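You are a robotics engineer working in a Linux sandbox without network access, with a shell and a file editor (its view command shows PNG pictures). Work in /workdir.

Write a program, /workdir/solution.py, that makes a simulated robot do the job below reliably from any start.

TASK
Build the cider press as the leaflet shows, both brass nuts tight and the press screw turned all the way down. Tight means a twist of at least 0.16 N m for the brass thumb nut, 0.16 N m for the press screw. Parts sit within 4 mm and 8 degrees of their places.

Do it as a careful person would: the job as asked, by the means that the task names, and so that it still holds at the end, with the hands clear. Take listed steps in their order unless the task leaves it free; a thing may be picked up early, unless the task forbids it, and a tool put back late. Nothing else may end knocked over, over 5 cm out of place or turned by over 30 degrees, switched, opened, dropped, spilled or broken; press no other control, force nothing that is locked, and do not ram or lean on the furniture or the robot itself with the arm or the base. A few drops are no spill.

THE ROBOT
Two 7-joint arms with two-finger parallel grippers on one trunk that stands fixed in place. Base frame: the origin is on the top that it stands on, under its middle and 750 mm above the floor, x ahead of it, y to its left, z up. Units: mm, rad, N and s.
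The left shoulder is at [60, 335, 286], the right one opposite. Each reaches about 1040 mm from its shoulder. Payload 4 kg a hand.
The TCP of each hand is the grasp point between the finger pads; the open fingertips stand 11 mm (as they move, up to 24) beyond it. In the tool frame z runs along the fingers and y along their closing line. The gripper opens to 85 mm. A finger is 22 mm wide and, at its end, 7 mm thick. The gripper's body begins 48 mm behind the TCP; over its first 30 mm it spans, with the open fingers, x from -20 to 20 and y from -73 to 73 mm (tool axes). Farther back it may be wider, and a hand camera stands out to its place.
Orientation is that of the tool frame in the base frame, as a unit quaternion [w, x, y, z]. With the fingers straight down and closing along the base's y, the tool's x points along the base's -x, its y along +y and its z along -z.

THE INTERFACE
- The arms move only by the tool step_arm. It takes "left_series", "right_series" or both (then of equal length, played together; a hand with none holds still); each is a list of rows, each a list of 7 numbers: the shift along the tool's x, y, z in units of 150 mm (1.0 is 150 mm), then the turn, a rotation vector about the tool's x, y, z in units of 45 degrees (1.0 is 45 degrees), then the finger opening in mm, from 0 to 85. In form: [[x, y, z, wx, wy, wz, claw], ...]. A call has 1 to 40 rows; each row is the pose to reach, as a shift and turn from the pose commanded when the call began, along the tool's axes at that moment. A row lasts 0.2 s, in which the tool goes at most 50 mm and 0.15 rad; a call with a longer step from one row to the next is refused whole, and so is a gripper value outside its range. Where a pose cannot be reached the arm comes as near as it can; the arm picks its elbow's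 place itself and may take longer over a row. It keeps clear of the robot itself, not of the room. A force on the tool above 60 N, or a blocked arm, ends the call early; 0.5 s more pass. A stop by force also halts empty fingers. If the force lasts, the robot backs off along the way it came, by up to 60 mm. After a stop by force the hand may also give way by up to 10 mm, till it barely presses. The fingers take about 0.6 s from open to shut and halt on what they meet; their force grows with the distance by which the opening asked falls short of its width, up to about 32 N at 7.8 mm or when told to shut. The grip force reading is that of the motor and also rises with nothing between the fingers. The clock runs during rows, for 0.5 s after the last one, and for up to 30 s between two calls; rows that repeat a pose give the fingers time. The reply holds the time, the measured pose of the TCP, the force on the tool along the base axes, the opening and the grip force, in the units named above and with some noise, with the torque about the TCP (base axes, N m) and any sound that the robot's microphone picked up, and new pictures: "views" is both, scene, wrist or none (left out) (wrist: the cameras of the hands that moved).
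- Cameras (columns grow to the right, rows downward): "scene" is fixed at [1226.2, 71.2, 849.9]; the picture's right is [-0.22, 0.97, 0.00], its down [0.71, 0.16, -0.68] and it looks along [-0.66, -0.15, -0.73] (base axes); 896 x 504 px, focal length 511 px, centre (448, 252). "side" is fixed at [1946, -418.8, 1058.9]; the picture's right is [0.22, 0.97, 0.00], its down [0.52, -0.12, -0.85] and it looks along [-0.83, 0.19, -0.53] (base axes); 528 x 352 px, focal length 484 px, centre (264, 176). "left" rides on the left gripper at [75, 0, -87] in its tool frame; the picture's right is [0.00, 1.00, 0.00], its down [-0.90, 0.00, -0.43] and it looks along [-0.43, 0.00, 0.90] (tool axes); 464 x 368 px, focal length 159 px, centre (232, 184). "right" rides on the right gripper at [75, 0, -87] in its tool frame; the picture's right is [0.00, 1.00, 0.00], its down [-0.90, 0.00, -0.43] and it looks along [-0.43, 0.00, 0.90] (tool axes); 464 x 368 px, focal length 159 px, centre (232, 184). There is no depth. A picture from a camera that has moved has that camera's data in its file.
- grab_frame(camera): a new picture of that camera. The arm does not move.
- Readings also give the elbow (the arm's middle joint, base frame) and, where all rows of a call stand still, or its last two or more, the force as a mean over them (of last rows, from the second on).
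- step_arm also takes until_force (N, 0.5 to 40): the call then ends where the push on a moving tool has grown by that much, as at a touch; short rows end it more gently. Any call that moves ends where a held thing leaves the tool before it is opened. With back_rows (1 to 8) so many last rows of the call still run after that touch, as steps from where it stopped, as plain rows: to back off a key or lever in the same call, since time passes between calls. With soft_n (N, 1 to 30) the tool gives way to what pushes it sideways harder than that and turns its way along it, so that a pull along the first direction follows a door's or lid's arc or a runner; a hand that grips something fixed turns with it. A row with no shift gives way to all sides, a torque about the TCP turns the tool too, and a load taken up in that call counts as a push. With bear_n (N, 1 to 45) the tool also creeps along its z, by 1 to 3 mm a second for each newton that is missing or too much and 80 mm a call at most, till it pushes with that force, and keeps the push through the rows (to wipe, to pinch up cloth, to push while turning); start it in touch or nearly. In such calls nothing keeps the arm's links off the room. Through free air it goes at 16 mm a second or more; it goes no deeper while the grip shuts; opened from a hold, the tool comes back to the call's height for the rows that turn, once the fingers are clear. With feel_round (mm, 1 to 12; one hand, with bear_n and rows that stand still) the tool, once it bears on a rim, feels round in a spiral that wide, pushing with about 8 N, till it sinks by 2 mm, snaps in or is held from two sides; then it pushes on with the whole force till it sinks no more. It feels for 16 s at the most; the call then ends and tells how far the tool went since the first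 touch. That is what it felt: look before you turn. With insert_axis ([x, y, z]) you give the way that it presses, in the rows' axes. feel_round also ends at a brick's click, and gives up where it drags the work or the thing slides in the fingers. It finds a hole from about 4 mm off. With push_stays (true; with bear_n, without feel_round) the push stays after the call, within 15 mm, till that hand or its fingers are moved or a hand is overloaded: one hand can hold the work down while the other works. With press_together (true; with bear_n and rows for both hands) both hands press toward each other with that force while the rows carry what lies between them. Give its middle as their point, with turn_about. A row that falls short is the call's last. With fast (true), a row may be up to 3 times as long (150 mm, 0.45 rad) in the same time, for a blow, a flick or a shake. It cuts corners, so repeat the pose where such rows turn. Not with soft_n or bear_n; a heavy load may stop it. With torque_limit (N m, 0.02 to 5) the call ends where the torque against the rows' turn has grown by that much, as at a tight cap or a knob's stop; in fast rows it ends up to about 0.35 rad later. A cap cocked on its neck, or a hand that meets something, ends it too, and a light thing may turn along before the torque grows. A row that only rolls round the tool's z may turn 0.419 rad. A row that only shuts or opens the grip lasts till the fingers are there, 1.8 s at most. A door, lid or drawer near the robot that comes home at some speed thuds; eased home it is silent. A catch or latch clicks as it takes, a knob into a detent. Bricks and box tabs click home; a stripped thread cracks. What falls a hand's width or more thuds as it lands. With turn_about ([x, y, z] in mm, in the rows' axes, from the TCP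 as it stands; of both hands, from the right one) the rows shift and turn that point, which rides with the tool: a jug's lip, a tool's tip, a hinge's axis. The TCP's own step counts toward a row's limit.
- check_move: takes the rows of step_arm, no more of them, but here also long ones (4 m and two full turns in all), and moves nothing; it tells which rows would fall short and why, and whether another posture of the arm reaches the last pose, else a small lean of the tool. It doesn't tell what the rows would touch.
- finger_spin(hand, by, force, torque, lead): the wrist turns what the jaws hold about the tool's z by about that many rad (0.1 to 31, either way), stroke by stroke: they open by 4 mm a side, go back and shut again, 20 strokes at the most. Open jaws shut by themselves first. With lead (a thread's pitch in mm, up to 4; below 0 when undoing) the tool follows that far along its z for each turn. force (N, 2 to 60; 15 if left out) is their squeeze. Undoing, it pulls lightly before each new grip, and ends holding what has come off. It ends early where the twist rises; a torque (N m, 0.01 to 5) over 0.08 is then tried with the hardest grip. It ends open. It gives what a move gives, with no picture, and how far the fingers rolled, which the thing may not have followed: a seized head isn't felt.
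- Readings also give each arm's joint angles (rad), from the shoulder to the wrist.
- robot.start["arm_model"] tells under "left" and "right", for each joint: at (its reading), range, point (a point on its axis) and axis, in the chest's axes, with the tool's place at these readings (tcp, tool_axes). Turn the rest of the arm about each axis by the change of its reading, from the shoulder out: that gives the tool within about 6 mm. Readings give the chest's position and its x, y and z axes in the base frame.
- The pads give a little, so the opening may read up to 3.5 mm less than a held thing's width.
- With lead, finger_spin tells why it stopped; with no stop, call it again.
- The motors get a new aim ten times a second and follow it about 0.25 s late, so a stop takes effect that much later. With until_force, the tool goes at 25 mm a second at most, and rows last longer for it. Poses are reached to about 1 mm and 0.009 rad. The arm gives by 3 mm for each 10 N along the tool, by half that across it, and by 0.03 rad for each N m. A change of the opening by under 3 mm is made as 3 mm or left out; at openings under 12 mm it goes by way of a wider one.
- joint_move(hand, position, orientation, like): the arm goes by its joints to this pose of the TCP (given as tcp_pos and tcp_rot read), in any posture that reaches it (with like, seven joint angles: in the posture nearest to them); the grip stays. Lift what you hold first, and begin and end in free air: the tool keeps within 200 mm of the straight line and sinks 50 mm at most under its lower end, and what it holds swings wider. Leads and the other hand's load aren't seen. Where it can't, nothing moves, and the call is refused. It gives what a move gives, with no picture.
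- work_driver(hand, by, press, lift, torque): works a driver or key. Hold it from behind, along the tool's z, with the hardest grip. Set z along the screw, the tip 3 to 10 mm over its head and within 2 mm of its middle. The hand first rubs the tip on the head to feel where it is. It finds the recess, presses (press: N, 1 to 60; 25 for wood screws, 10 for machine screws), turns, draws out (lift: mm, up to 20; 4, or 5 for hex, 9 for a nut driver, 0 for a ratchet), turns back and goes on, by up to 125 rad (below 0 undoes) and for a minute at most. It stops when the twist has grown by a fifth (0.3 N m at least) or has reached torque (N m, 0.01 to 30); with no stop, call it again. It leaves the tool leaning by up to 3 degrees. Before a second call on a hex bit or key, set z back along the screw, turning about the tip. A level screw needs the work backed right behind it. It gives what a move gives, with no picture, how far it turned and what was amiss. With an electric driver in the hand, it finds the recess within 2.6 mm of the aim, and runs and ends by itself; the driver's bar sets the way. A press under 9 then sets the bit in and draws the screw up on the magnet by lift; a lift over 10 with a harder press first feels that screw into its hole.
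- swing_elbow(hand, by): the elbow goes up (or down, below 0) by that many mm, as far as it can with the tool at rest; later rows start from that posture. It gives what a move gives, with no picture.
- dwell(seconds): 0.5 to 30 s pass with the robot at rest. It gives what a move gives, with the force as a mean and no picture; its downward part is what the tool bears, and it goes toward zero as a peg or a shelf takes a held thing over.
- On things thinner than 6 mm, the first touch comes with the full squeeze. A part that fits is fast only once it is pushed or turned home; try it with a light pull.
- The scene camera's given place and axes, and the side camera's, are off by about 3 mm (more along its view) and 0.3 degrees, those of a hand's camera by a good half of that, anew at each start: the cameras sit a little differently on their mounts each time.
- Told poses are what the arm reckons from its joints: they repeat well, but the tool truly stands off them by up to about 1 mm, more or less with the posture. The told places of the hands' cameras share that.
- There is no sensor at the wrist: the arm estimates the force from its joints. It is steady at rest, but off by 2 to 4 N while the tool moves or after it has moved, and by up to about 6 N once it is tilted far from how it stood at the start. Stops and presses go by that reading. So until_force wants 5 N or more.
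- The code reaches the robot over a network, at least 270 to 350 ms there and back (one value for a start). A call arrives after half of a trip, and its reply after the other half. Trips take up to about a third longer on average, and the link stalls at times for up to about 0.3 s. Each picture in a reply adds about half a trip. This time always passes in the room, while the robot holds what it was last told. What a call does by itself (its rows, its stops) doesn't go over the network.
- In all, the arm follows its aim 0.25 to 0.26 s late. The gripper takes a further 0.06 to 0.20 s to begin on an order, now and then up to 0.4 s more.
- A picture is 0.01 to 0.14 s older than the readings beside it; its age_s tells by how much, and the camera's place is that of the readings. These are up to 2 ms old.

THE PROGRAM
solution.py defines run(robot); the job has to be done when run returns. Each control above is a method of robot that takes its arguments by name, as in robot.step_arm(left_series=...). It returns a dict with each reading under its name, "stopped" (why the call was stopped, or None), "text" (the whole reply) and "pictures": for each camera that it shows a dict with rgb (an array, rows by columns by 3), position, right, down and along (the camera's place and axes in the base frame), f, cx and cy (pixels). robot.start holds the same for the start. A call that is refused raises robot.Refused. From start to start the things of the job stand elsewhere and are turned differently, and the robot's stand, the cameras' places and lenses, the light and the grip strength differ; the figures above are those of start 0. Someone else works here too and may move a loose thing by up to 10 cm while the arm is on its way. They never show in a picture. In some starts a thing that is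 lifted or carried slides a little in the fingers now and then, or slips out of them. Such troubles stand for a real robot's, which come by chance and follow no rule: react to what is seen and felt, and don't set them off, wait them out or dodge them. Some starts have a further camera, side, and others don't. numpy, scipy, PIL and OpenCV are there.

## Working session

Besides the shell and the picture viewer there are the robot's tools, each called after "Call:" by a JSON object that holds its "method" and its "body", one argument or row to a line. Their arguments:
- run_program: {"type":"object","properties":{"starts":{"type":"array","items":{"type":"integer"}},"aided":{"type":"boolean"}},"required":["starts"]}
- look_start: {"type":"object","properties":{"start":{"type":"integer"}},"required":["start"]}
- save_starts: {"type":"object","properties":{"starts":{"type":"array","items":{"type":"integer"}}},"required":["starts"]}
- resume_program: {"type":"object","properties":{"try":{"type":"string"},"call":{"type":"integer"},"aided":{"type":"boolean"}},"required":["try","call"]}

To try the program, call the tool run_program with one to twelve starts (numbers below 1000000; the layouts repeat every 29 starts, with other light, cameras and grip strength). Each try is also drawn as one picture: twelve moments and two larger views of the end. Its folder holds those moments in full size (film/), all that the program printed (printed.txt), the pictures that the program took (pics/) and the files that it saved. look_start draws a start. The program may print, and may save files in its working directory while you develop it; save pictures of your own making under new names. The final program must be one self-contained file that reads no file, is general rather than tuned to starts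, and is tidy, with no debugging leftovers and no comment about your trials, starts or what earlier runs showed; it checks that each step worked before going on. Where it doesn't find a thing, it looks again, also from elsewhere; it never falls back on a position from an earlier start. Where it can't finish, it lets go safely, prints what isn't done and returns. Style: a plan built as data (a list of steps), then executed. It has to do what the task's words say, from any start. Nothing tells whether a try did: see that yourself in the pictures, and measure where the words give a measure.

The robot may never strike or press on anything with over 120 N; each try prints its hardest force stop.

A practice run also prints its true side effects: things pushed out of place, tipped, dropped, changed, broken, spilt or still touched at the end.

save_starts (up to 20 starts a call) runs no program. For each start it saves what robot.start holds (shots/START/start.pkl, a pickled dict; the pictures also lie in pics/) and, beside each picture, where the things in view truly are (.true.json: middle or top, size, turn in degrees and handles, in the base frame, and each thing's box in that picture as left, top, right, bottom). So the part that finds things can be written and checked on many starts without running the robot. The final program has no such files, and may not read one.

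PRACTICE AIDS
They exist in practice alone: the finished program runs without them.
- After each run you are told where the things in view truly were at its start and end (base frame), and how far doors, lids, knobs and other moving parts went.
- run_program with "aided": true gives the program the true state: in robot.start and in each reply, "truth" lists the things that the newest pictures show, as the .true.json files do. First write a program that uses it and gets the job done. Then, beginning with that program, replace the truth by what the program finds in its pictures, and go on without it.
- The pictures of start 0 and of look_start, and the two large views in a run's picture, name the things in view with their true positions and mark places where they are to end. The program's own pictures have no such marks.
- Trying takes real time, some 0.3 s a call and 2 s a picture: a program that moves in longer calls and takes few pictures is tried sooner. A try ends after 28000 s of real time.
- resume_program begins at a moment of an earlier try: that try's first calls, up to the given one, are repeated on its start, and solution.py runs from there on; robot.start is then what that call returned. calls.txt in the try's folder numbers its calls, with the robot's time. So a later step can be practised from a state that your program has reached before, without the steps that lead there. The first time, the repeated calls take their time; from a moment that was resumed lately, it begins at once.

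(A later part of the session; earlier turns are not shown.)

View /workdir/tmp/o0.png

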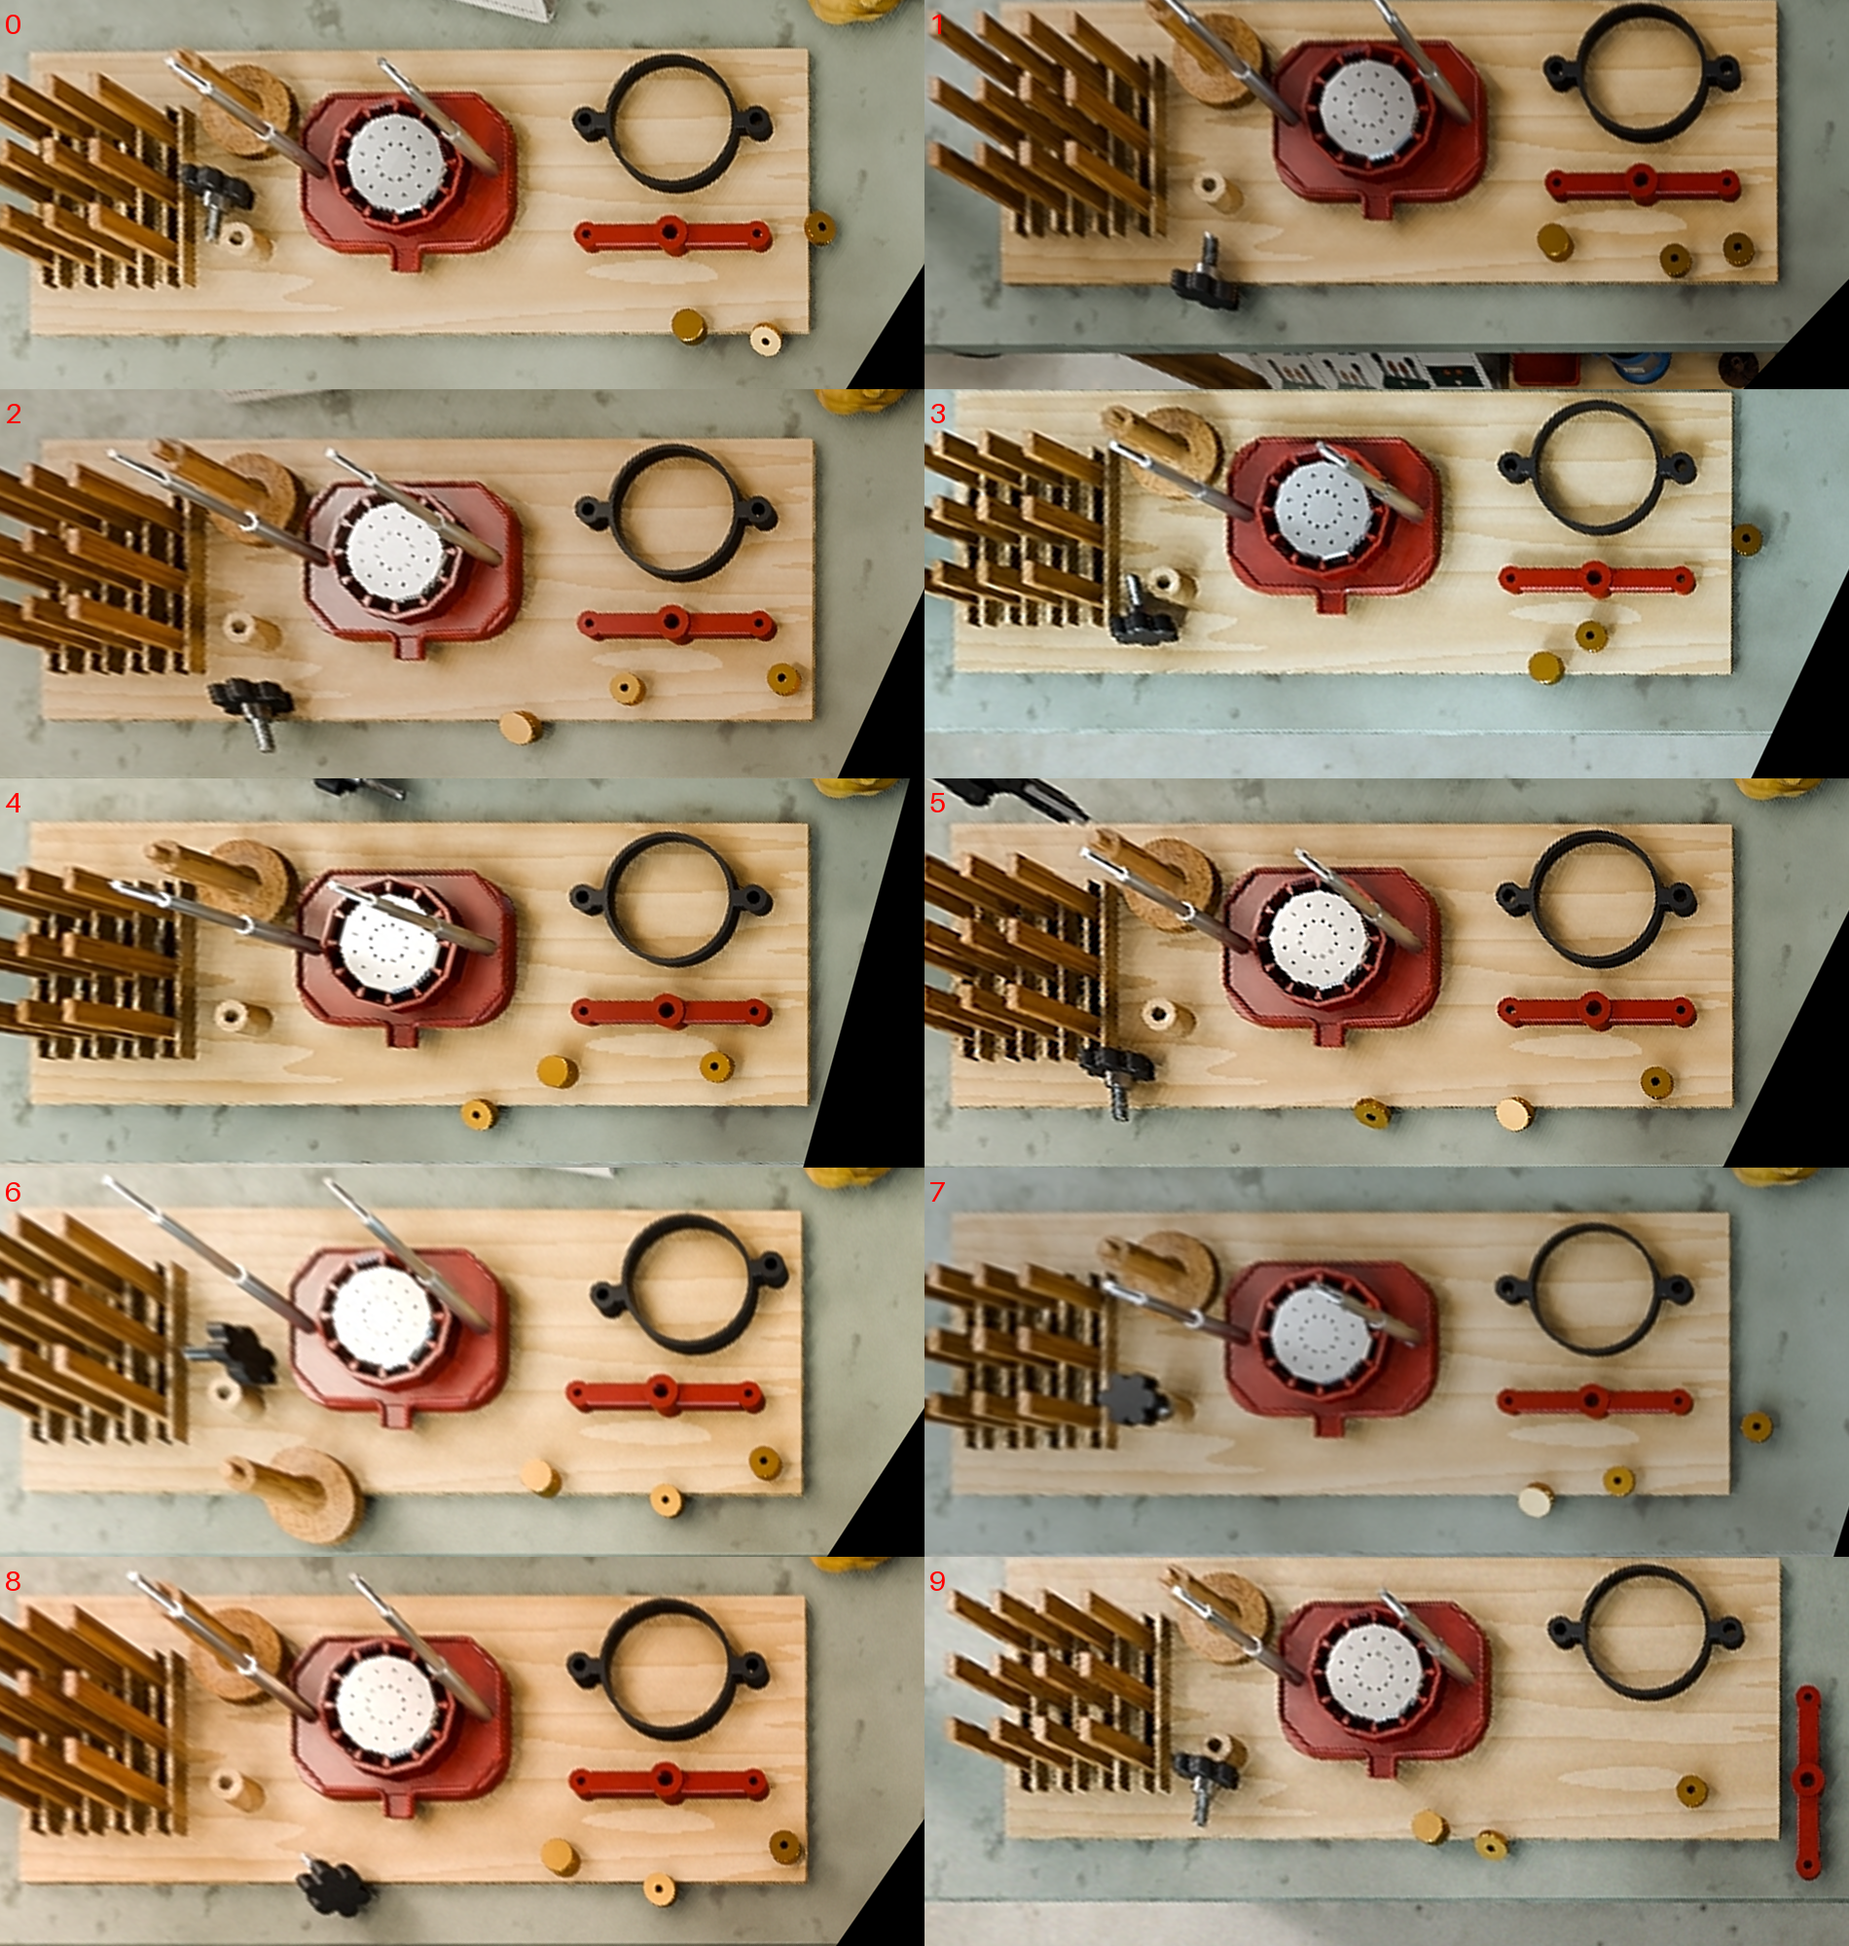

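View /workdir/tmp/o1.png

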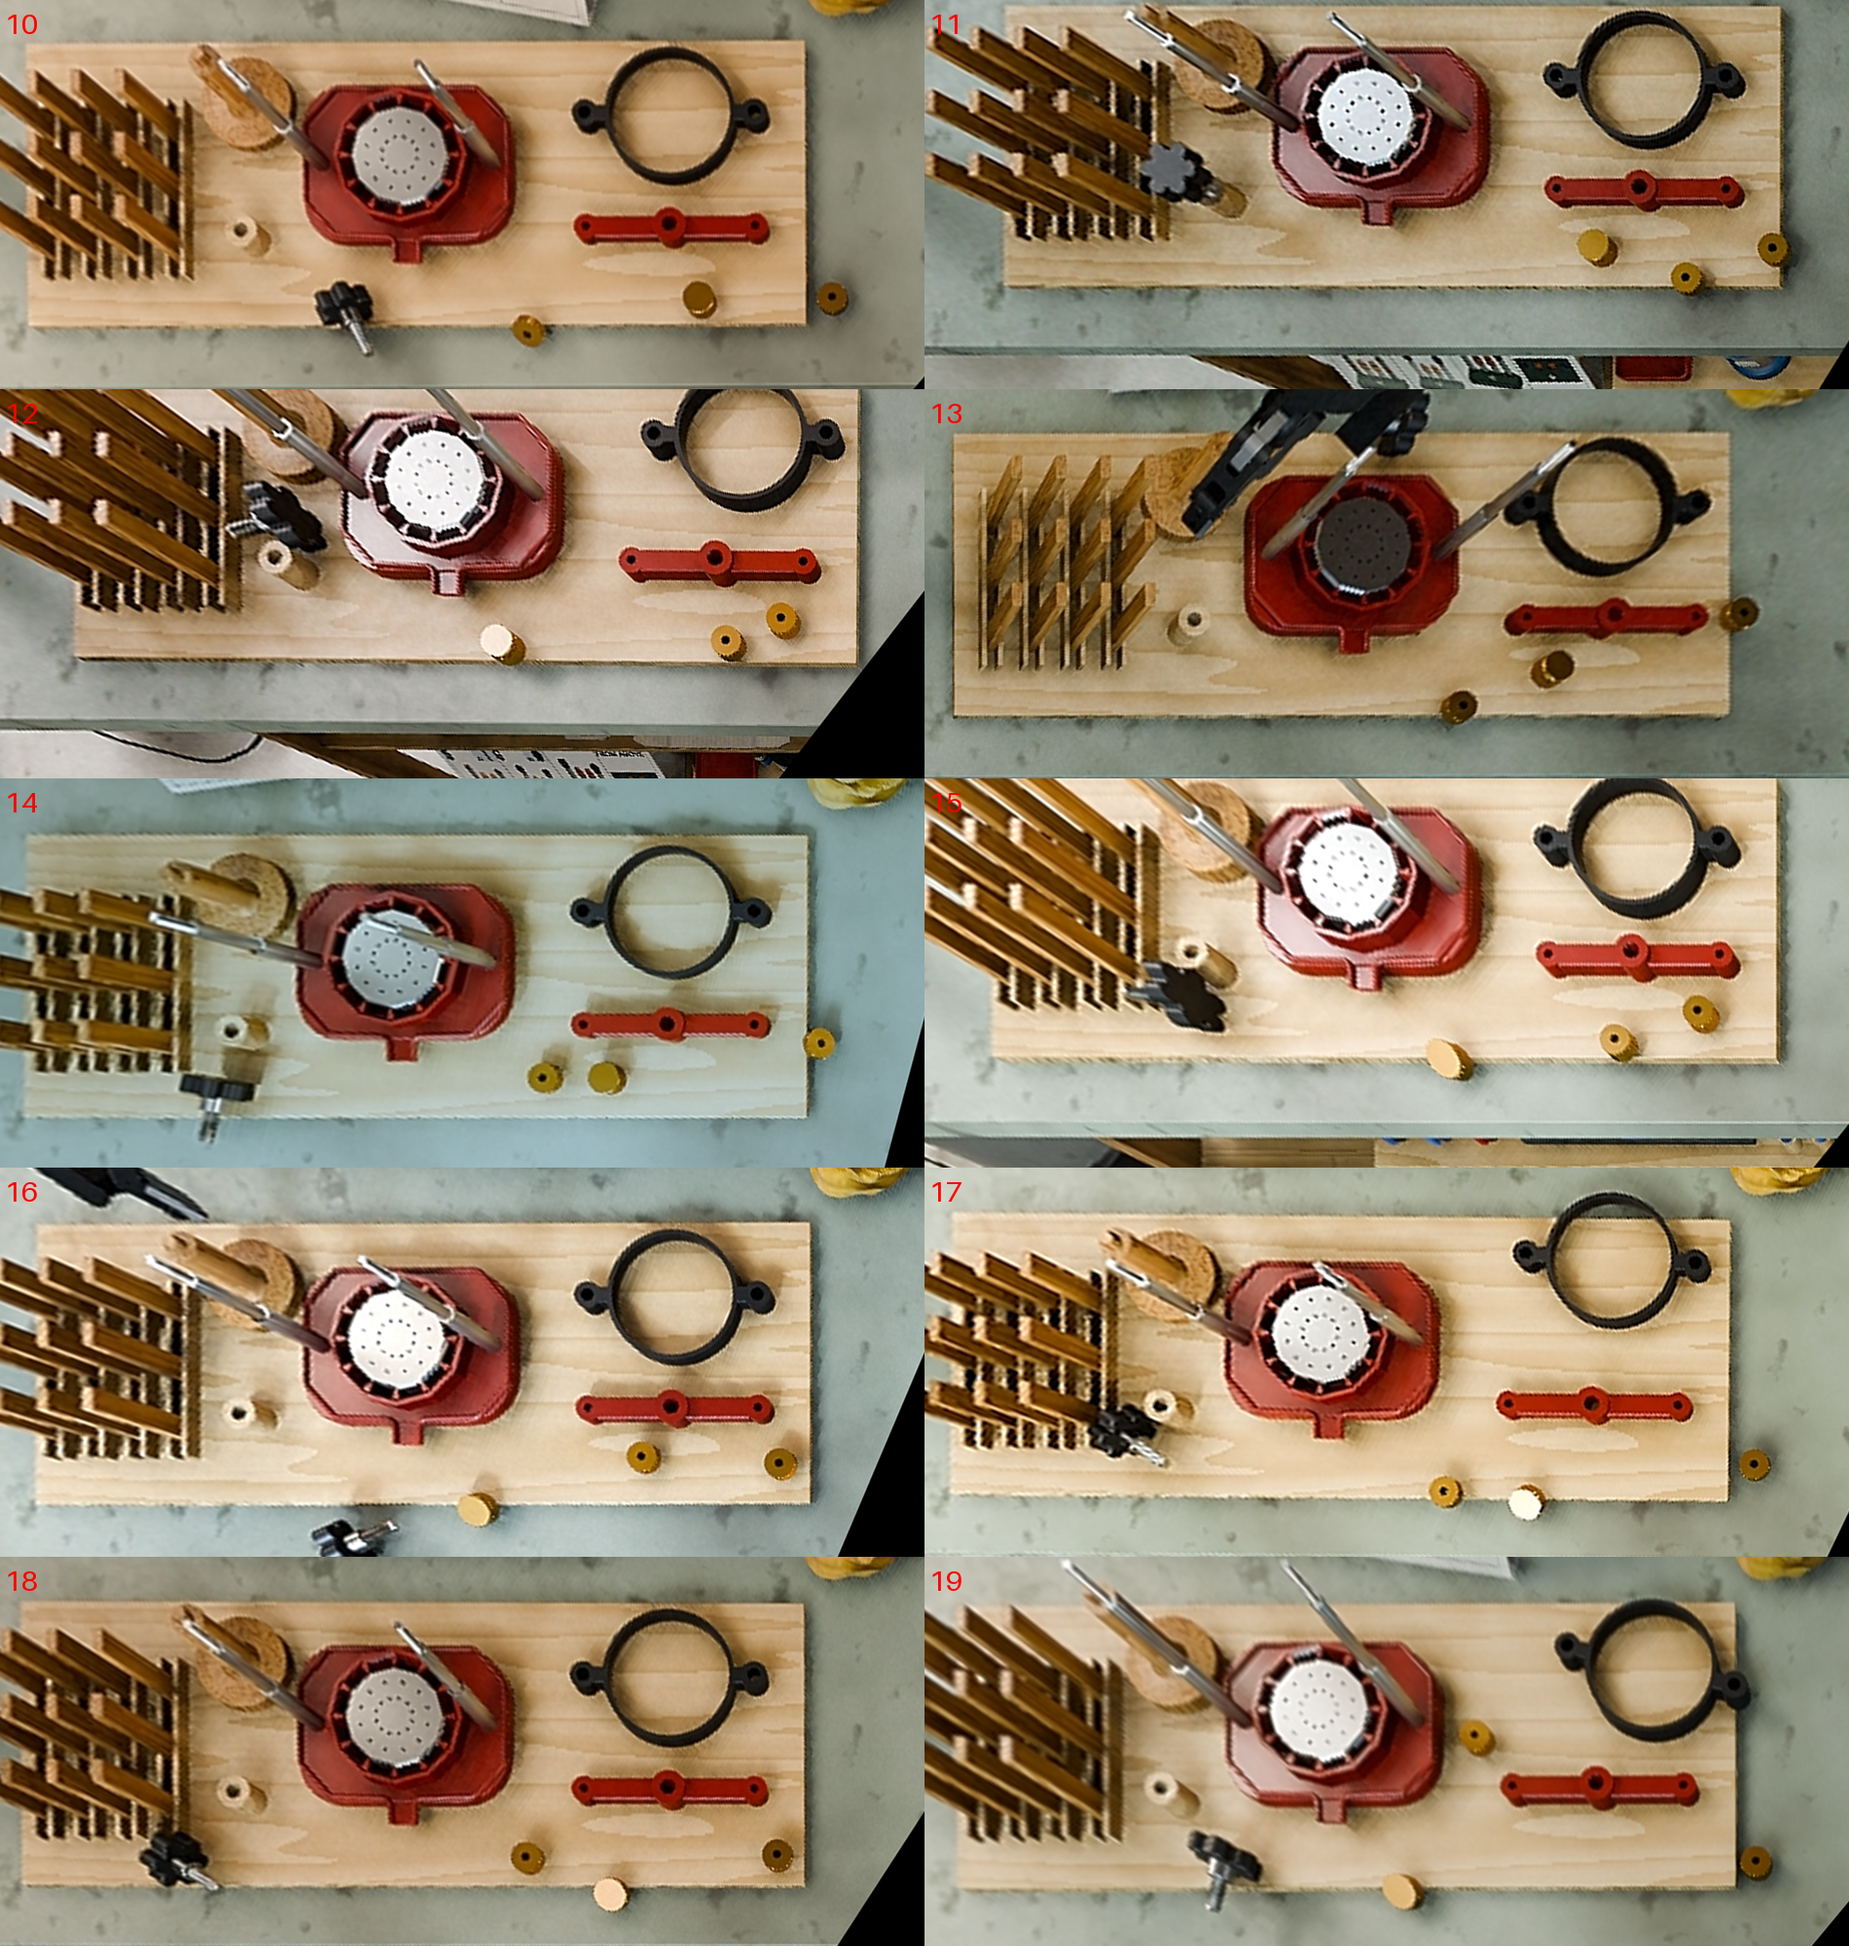

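View /workdir/tmp/o2.png

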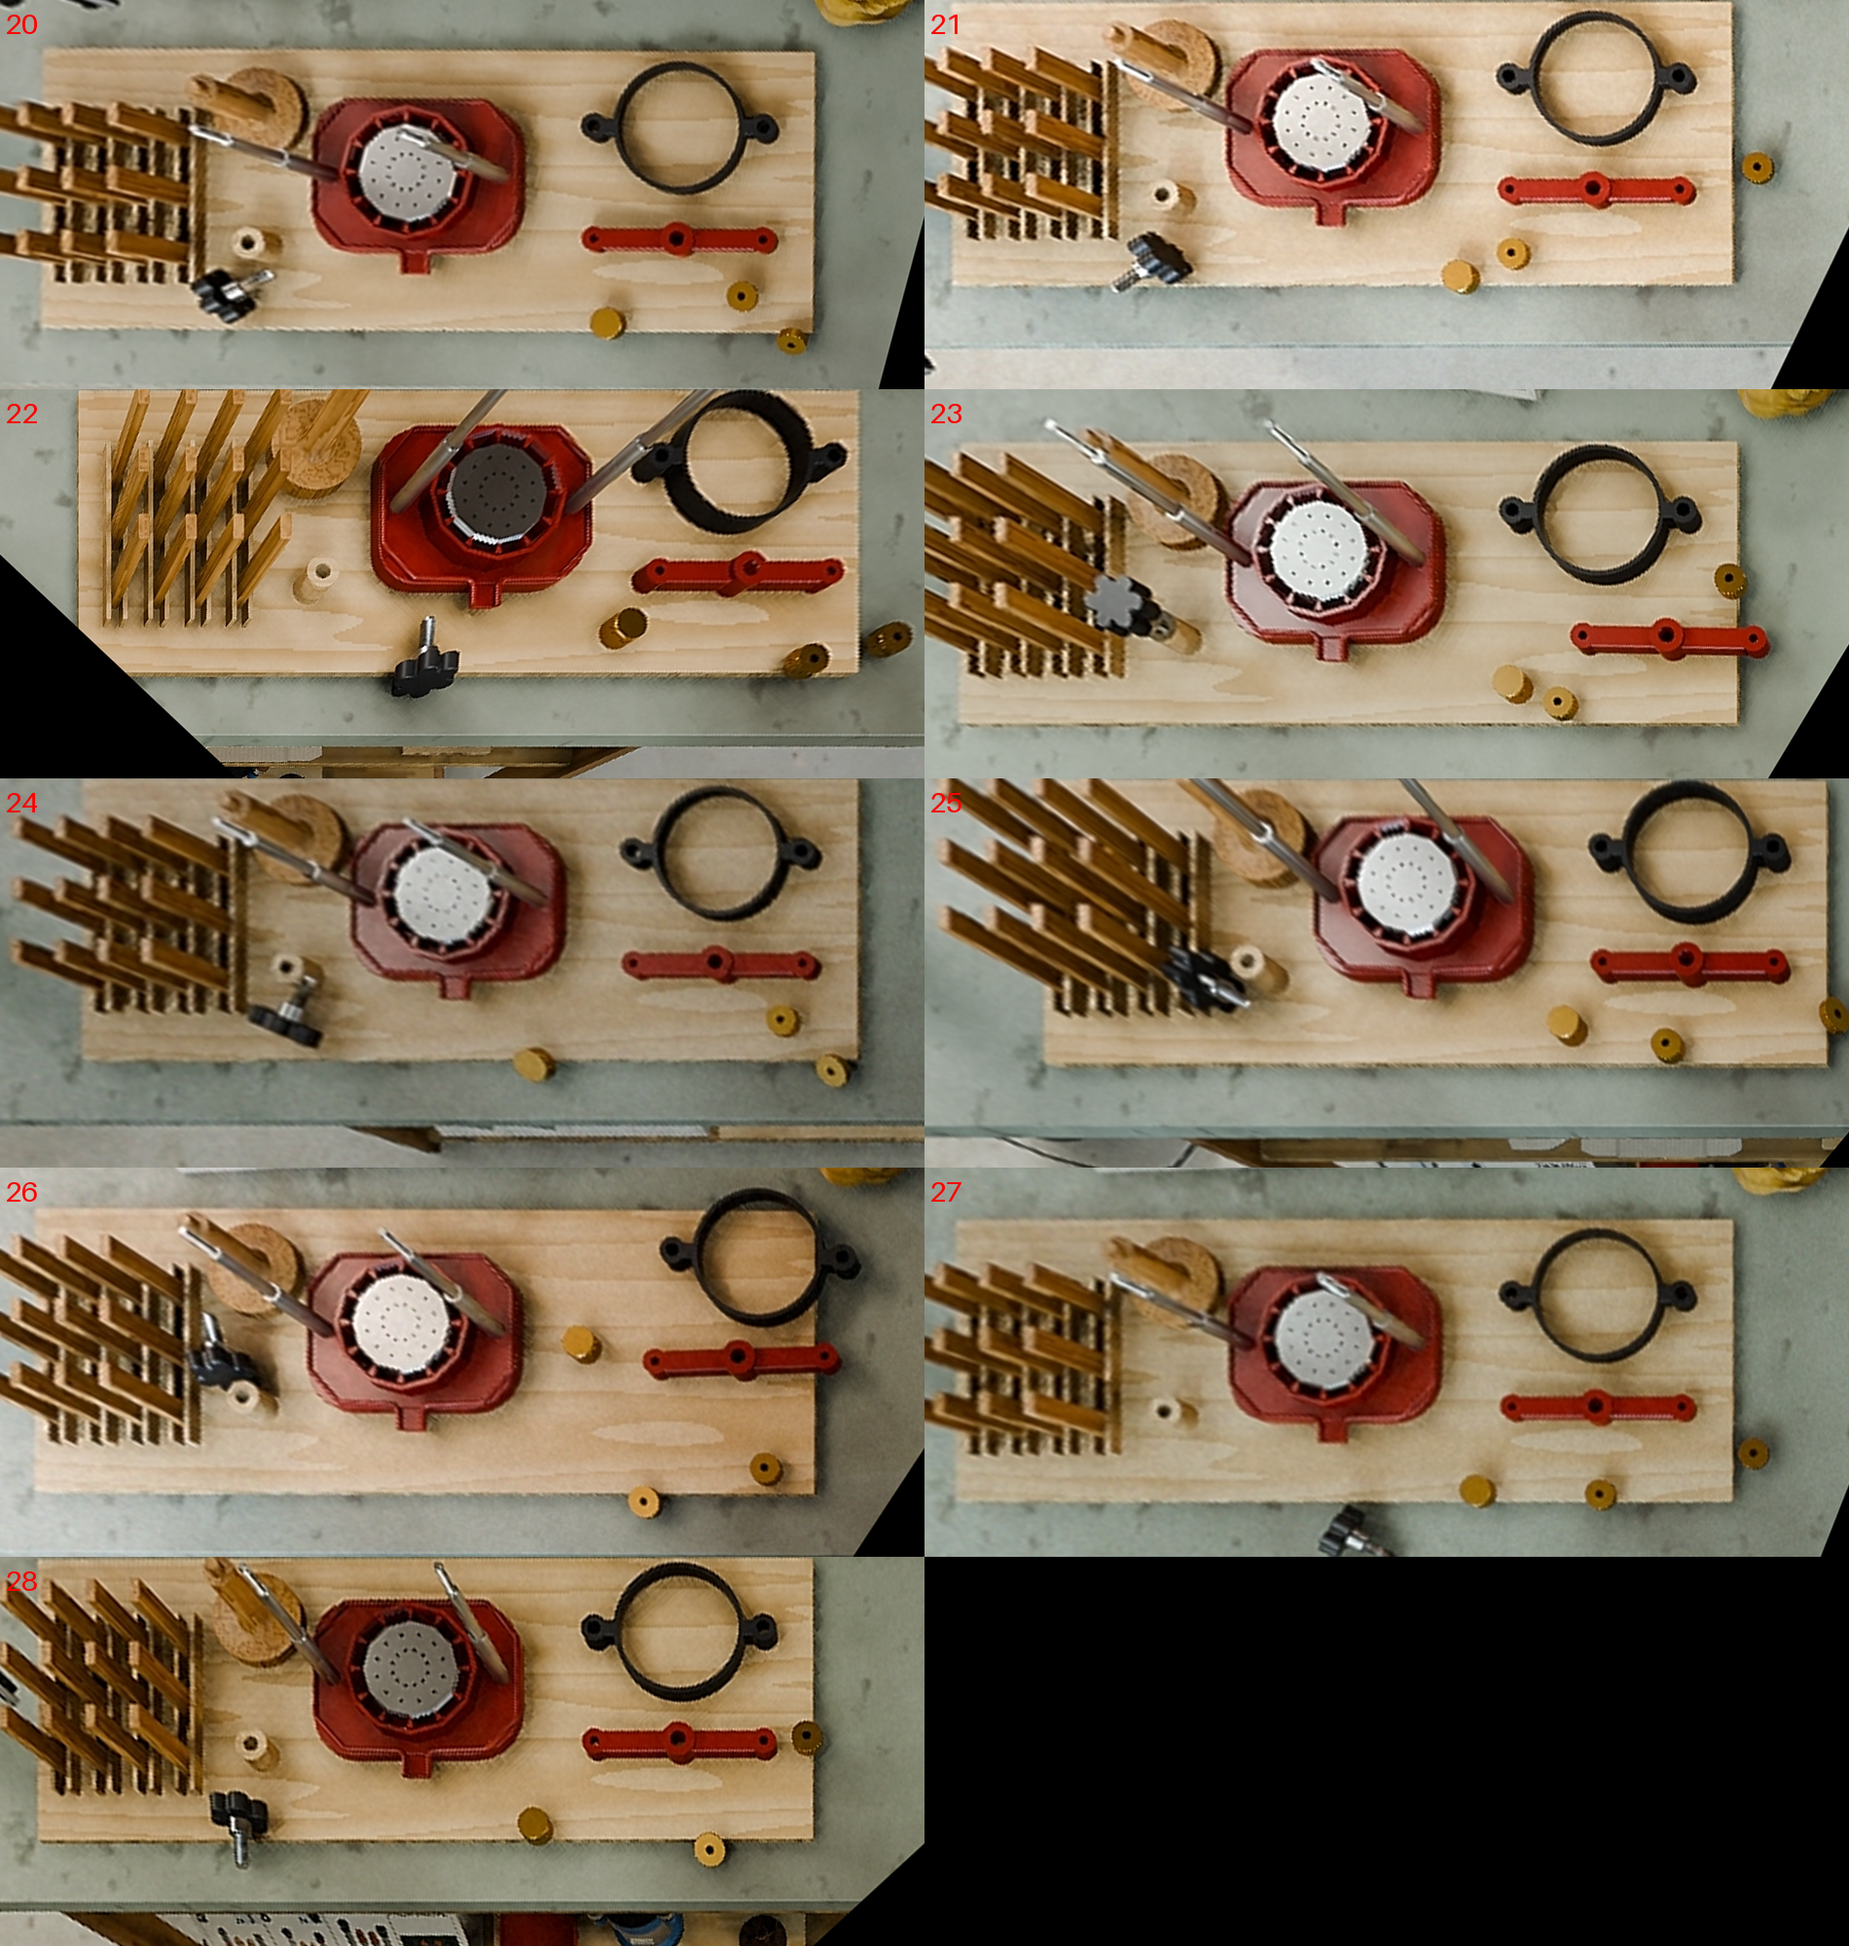

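```bash
cd /workdir; cat > tmp/lib0.py <<'EOF'
import numpy as np, pickle
from scipy.spatial.transform import Rotation as Rot
def quat(q): return Rot.from_quat([q[1],q[2],q[3],q[0]]).as_matrix()
def down(yaw):
    # tool x points along yaw
    c,s=np.cos(yaw),np.sin(yaw)
    return np.array([[c,s,0],[s,-c,0],[0,0,-1.]])
CAM_P=np.array([75,0,-87.]); CAM_R=np.array([[0,1,0],[-.9025,0,-.4306],[-.4306,0,.9025]]).T
def cam_pose(eye,at,up):
    eye=np.array(eye,float); a=np.array(at)-eye; a/=np.linalg.norm(a)
    r=np.cross(a,up); r/=np.linalg.norm(r); d=np.cross(a,r)
    R=np.stack([r,d,a],1)@CAM_R.T
    return eye-R@CAM_P,R
class Arm:
    def __init__(s,robot,h):
        s.r=robot; s.h=h; s.upd(robot.start); s.claw=85
    def upd(s,r):
        s.last=r; s.p=np.array(r[s.h+'_tcp_pos']); s.R=quat(r[s.h+'_tcp_rot'])
    def go(s,p,R=None,claw=None,step=45,views='none',**k):
        if R is None: R=s.R
        if claw is not None: s.claw=claw
        d=s.R.T@(np.array(p)-s.p); w=Rot.from_matrix(s.R.T@R).as_rotvec()
        n=int(max(1,np.ceil(np.linalg.norm(d)/step),np.ceil(np.linalg.norm(w)/.14)))
        rows=[[*(d*i/n/150),*(w*i/n/(np.pi/4)),s.claw] for i in range(1,n+1)]
        r=s.r.step_arm(**{s.h+'_series':[[float(x) for x in r] for r in rows]},views=views,**k)
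        s.upd(r)
        print(s.h,'to',np.round(p,1),'err',np.round(s.p-p,1),np.round(Rot.from_matrix(R.T@s.R).as_rotvec(),3),r['stopped'],r['time_s'],r[s.h+'_force'],r[s.h+'_joint angles'])
        return r
EOF
python3 - <<'EOF'
import pickle, numpy as np
d=pickle.load(open('/workdir/shots/0/start.pkl','rb'))['pictures']
def ray(p,u,v):
    r=p['along']+p['right']*(u-p['cx'])/p['f']+p['down']*(v-p['cy'])/p['f']; return r/np.linalg.norm(r)
def tri(l):
    A=np.zeros((3,3));b=np.zeros(3)
    for p,u,v in l:
        r=ray(p,u,v);M=np.eye(3)-np.outer(r,r);A+=M;b+=M@p['position']
    return np.linalg.solve(A,b)
def atz(p,u,v,z):
    r=ray(p,u,v); return p['position']+r*(z-p['position'][2])/r[2]
print(atz(d['scene'],596,276,0),atz(d['scene'],519,157,0),tri([(d['scene'],697,166),(d['side'],368,120)]))
EOF
```

```text
[ 4.56064445e+02  2.23632280e+02 -1.13686838e-13] [69.80364518  4.20202998  0.        ] [337.49932361 367.6282961  229.15497792]
```

```bash
cd /workdir; cat tmp/lib0.py > solution.py; cat >> solution.py <<'EOF'
def run(robot):
    L=Arm(robot,'left'); R=Arm(robot,'right')
    br=np.array([456,224,0.]); tr=np.array([337,368,229.])
    up=(tr-br); H=np.linalg.norm(up); up/=H
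    rt=np.array([.77,.64,0]); n=np.cross(rt,up); print(n)
    for a,b,dist in [(-210,.5,230),(-330,.7,130),(-210,.7,130),(-90,.7,130),(-90,.33,130),(-210,.33,130),(-330,.33,130)]:
        c=br+rt*a+up*H*b
        p,Rm=cam_pose(c+n*dist,c,up)
        print(p)
        p2=p.copy(); 
        L.go(p,Rm,views='wrist',claw=85)
    robot.grab_frame(camera='scene')
EOF
python3 - <<'EOF'
import sys; sys.path.insert(0,'/workdir/tmp')
from lib0 import *
br=np.array([456,224,0.]); tr=np.array([337,368,229.])
up=(tr-br); H=np.linalg.norm(up); up/=H
rt=np.array([.77,.64,0]); n=np.cross(rt,up); print(n)
for a,b,dist in [(-210,.5,230),(-330,.7,130),(-210,.7,130),(-90,.7,130),(-90,.33,130),(-210,.33,130),(-330,.33,130)]:
    c=br+rt*a+up*H*b
    p,Rm=cam_pose(c+n*dist,c,up)
    print(p,Rm[:,2],(p-br)@n)
EOF
```

```text
[ 0.49592253 -0.59665679  0.63289676]
[306.14695374  75.67599989 166.59982369] [-0.62040051  0.74762598 -0.23681472] 119.62350908156458
[140.35470119  87.34167874 149.11014767] [-0.62040051  0.74762598 -0.23681472] 19.373830705599946
[232.75470119 164.14167874 149.11014767] [-0.62040051  0.74762598 -0.23681472] 19.37383070559995
[325.15470119 240.94167874 149.11014767] [-0.62040051  0.74762598 -0.23681472] 19.37383070559995
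[369.18470119 187.66167874  64.38014767] [-0.62040051  0.74762598 -0.23681472] 19.373830705599993
[276.78470119 110.86167874  64.38014767] [-0.62040051  0.74762598 -0.23681472] 19.373830705599943
[184.38470119  34.06167874  64.38014767] [-0.62040051  0.74762598 -0.23681472] 19.373830705599985
```

```bash
cd /workdir; cat tmp/lib0.py > solution.py; cat >> solution.py <<'EOF'
def run(robot):
    L=Arm(robot,'left'); R=Arm(robot,'right')
    br=np.array([456,224,0.]); tr=np.array([337,368,229.])
    up=(tr-br); H=np.linalg.norm(up); up/=H
    rt=np.array([.77,.64,0]); n=np.cross(rt,up); print(n)
    L.go(L.p,down(np.radians(-110)))
    for a,b,dist in [(-210,.8,250),(-310,.8,165),(-210,.8,165),(-100,.8,165),(-100,.45,165),(-210,.45,165),(-310,.45,165)]:
        c=br+rt*a+up*H*b
        p,Rm=cam_pose(c+n*dist,c,-up)
        L.go(p,Rm,views='wrist',claw=85)
    robot.grab_frame(camera='scene')
    # parts
    for p,y in [((380,-120,150),180),((450,-50,150),180),((450,-50,200),135),((450,-50,200),225)]:
        pass
    R.go((420,-200,250),down(np.radians(180)),views='wrist')
    L.go((500,200,330),down(np.radians(180)),views='wrist')
    L.go((700,200,130),down(np.radians(225)),views='wrist')
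    L.go((780,130,70),down(np.radians(225)),views='wrist')
    L.go((880,200,70),down(np.radians(225)),views='wrist')
    L.go((700,300,330),down(np.radians(180)))
    R.go((480,0,220),down(np.radians(135)),views='wrist')
    R.go((500,-20,120),down(np.radians(135)),views='wrist')
    R.go((500,-20,220),down(np.radians(135)))
    R.go((440,-20,220),down(np.radians(-45)),views='wrist')
    R.go((420,20,120),down(np.radians(-45)),views='wrist')
EOF
```

```text
(no output)
```

Call:
{"method": "run_program", "body": {
  "starts": [0],
  "aided": true
}}

```text
start 0: the program ran to its end; ended at 44 s after 20 calls; force stops 0; side effects: none; picture: runs/003_start0/film.png
truly, at the start (base frame, mm): oak stave middle [283.0, -304.0, 53.0], turned 45.0 degrees; oak stave middle [313.0, -274.0, 53.0], turned 45.0 degrees; oak stave middle [342.0, -245.0, 53.0], turned 45.0 degrees; oak stave middle [372.0, -215.0, 53.0], turned 45.0 degrees; oak stave middle [241.0, -262.0, 53.0], turned 45.0 degrees; oak stave middle [270.0, -232.0, 53.0], turned 45.0 degrees; oak stave middle [300.0, -202.0, 53.0], turned 45.0 degrees; oak stave middle [330.0, -172.0, 53.0], turned 45.0 degrees; oak stave middle [198.0, -219.0, 53.0], turned 45.0 degrees; oak stave middle [228.0, -189.0, 53.0], turned 45.0 degrees; oak stave middle [257.0, -160.0, 53.0], turned 45.0 degrees; oak stave middle [287.0, -130.0, 53.0], turned 45.0 degrees; iron hoop middle [635.0, 235.0, 17.0], turned 45.0 degrees; oak plunger middle [322.0, -60.0, 53.0], turned 45.0 degrees; thrust cap middle [792.0, 101.0, 17.0], turned 62.0 degrees; press beam middle [716.0, 154.0, 18.0], turned 45.0 degrees
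truly, at the end (base frame, mm): oak stave middle [283.0, -304.0, 53.0], turned 45.0 degrees; oak stave middle [313.0, -274.0, 53.0], turned 45.0 degrees; oak stave middle [342.0, -245.0, 53.0], turned 45.0 degrees; oak stave middle [372.0, -215.0, 53.0], turned 45.0 degrees; oak stave middle [241.0, -262.0, 53.0], turned 45.0 degrees; oak stave middle [270.0, -232.0, 53.0], turned 45.0 degrees; oak stave middle [300.0, -202.0, 53.0], turned 45.0 degrees; oak stave middle [330.0, -172.0, 53.0], turned 45.0 degrees; oak stave middle [198.0, -219.0, 53.0], turned 45.0 degrees; oak stave middle [228.0, -189.0, 53.0], turned 45.0 degrees; oak stave middle [257.0, -160.0, 53.0], turned 45.0 degrees; oak stave middle [287.0, -130.0, 53.0], turned 45.0 degrees; iron hoop middle [635.0, 235.0, 17.0], turned 45.0 degrees; oak plunger middle [322.0, -60.0, 53.0], turned 45.0 degrees; thrust cap middle [792.0, 101.0, 17.0], turned 62.0 degrees; press beam middle [716.0, 154.0, 18.0], turned 45.0 degrees
 to [136.9 123.1 241. ] err [-0.3 -0.3  0.6] [-0.003 -0.005  0.001] None 6.8 [0.0, -1.2, -0.4] [0.763, 0.239, -0.387, 1.943, -0.035, 1.407, -0.267]
left to [213.9 187.1 241. ] err [ 0.3  0.2 -0.5] [-0.006  0.008  0.   ] None 8.5 [-0.6, -1.7, 0.2] [0.548, 0.206, -0.281, 1.97, 0.066, 1.407, 0.016]
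left to [298.6 257.5 241. ] err [ 0.6 -0.1  0.5] [-0.004  0.    -0.002] None 10.0 [0.3, -1.7, 1.7] [0.351, 0.26, -0.168, 1.894, 0.19, 1.415, 0.286]
left to [340.2 207.1 160.9] err [-1.1  0.3 -1.2] [ 0.009 -0.005  0.005] None 11.5 [0.1, -1.4, -0.1] [0.435, 0.506, -0.173, 1.831, 0.218, 1.251, 0.168]
left to [255.5 136.7 160.9] err [ 0.4 -0.6  0.5] [-0.001 -0.003 -0.002] None 13.2 [-1.0, -1.4, 0.1] [0.628, 0.476, -0.248, 1.89, 0.119, 1.239, -0.063]
left to [178.5  72.7 160.9] err [-0.   0.1  0.7] [-0.002  0.004 -0.002] None 14.9 [-1.0, -0.1, 0.1] [0.826, 0.487, -0.314, 1.88, 0.035, 1.222, -0.279]
right to [ 420 -200  250] err [ 0.1 -0.2 -0.2] [ 0.002 -0.002 -0.002] None 17.1 [0.1, -0.3, -1.6] [-0.525, 0.585, -1.353, 1.752, 0.595, 1.299, 2.178]
left to [500 200 330] err [ 0.3 -0.5  0. ] [-0.    -0.002  0.006] None 21.4 [-0.1, -0.4, -0.1] [-0.115, 0.428, -0.637, 1.326, 0.251, 1.466, 2.644]
left to [700 200 130] err [ 0.6  0.8 -0.4] [-0.005  0.002 -0.005] None 23.8 [-0.8, -0.6, 2.3] [0.08, 1.014, -0.342, 0.827, 0.298, 1.342, 2.014]
left to [780 130  70] err [-15.3  12.1   9.2] [ 0.006 -0.004 -0.003] None 25.9 [0.3, -2.1, 0.5] [0.255, 1.422, -0.304, 0.033, 0.304, 1.682, 2.087]
left to [880 200  70] err [-112.9  -55.4    8.4] [ 0.009 -0.005 -0.003] None 27.5 [0.5, -2.4, 0.3] [0.253, 1.429, -0.304, 0.019, 0.302, 1.684, 2.094]
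left to [700 300 330] err [ 0.6  0.3 -1.5] [0.    0.    0.006] None 30.9 [0.8, -0.2, -0.1] [0.014, 1.009, -0.391, 0.169, 0.358, 1.976, 3.063]
right to [480   0 220] err [0.1 0.3 0. ] [0.001 0.002 0.   ] None 33.2 [-1.0, -0.6, -0.7] [0.22, 0.763, -0.885, 1.283, 0.576, 1.354, 1.271]
right to [500 -20 120] err [ 0.6 -0.7  0.7] [-0.     0.004  0.   ] None 34.8 [-0.5, 0.4, -0.7] [0.175, 0.883, -0.836, 1.417, 0.677, 1.143, 1.246]
right to [500 -20 220] err [-1.   0.9  0.3] [ 0.    -0.004  0.   ] None 36.5 [0.5, -0.8, -1.8] [0.18, 0.768, -0.883, 1.271, 0.586, 1.361, 1.319]
right to [440 -20 220] err [ 0.4 -0.1 -0.5] [-0.002  0.001  0.003] None 41.9 [0.5, -1.6, -0.3] [0.592, 0.511, -0.143, 1.473, 0.079, 1.164, -1.536]
right to [420  20 120] err [-0.5 -0.2 -0.4] [0.    0.    0.003] None 43.5 [0.0, -0.5, -1.2] [0.691, 0.653, -0.124, 1.581, 0.096, 0.915, -1.637]
```

```bash
cd /workdir; ls runs/003_start0 runs/003_start0/pics | head -80; cat runs/003_start0/calls.txt | cut -c1-200 | head -8; cd runs/003_start0/pics; python3 -c "
from PIL import Image
import glob
f=sorted(glob.glob('*left.png')); print(f)
W=Image.new('RGB',(928*2,736*2))
for i,k in enumerate([1,3,5,7]):
    W.paste(Image.open(f[k]).rotate(180).resize((928,736),Image.LANCZOS),((i%2)*928,(i//2)*736))
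W.save('/workdir/tmp/a.png')
"
```

```text
runs/003_start0:
calls.txt
film
film.png
pics
printed.txt
solution.py

runs/003_start0/pics:
000_left.json
000_left.png
000_right.json
000_right.png
000_scene.json
000_scene.png
000_side.json
000_side.png
002_left.json
002_left.png
004_left.json
004_left.png
005_left.json
005_left.png
006_left.json
006_left.png
007_left.json
007_left.png
009_left.json
009_left.png
010_left.json
010_left.png
011_scene.json
011_scene.png
012_right.json
012_right.png
013_left.json
013_left.png
015_left.json
015_left.png
016_left.json
016_left.png
017_left.json
017_left.png
020_right.json
020_right.png
022_right.json
022_right.png
024_right.json
024_right.png
026_right.json
026_right.png
1 2.5 s step_arm
2 5.1 s step_arm
3 6.8 s step_arm
4 8.5 s step_arm
5 10.0 s step_arm
6 11.5 s step_arm
7 13.2 s step_arm
8 14.9 s step_arm
['000_left.png', '002_left.png', '004_left.png', '005_left.png', '006_left.png', '007_left.png', '009_left.png', '010_left.png', '013_left.png', '015_left.png', '016_left.png', '017_left.png']
```

View /workdir/tmp/a.png

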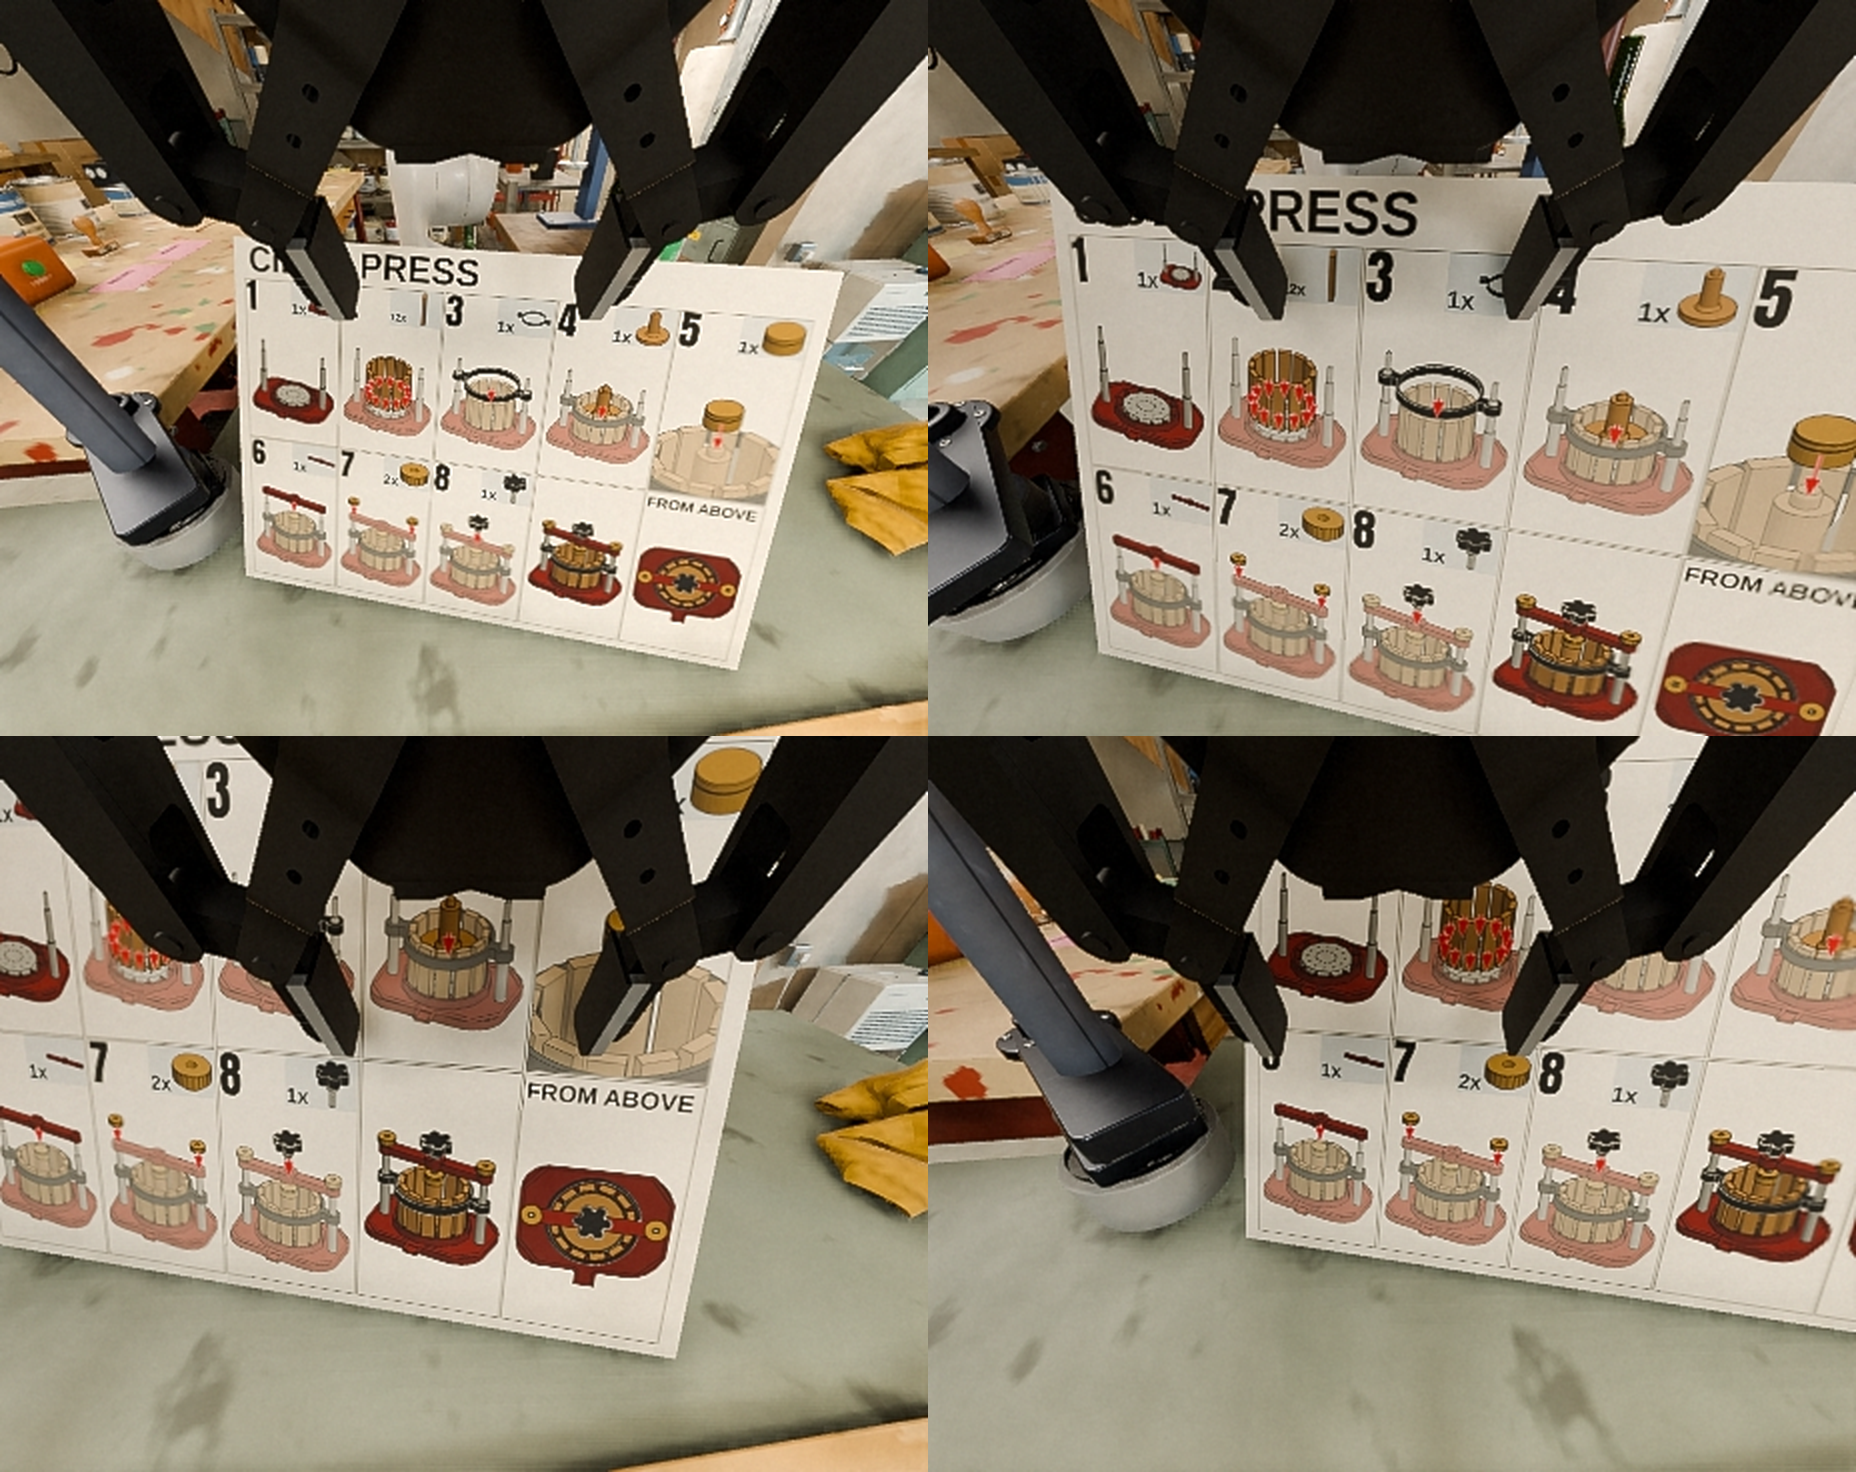

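```bash
cd /workdir/runs/003_start0/pics; python3 -c "
from PIL import Image
import glob
f=['020_right.png','022_right.png','026_right.png','016_left.png']
W=Image.new('RGB',(928*2,560*2))
for i,k in enumerate(f):
    W.paste(Image.open(k).crop((0,0,464,280)).resize((928,560),Image.LANCZOS),((i%2)*928,(i//2)*560))
W.save('/workdir/tmp/a.png')
"
```

```text
(no output)
```

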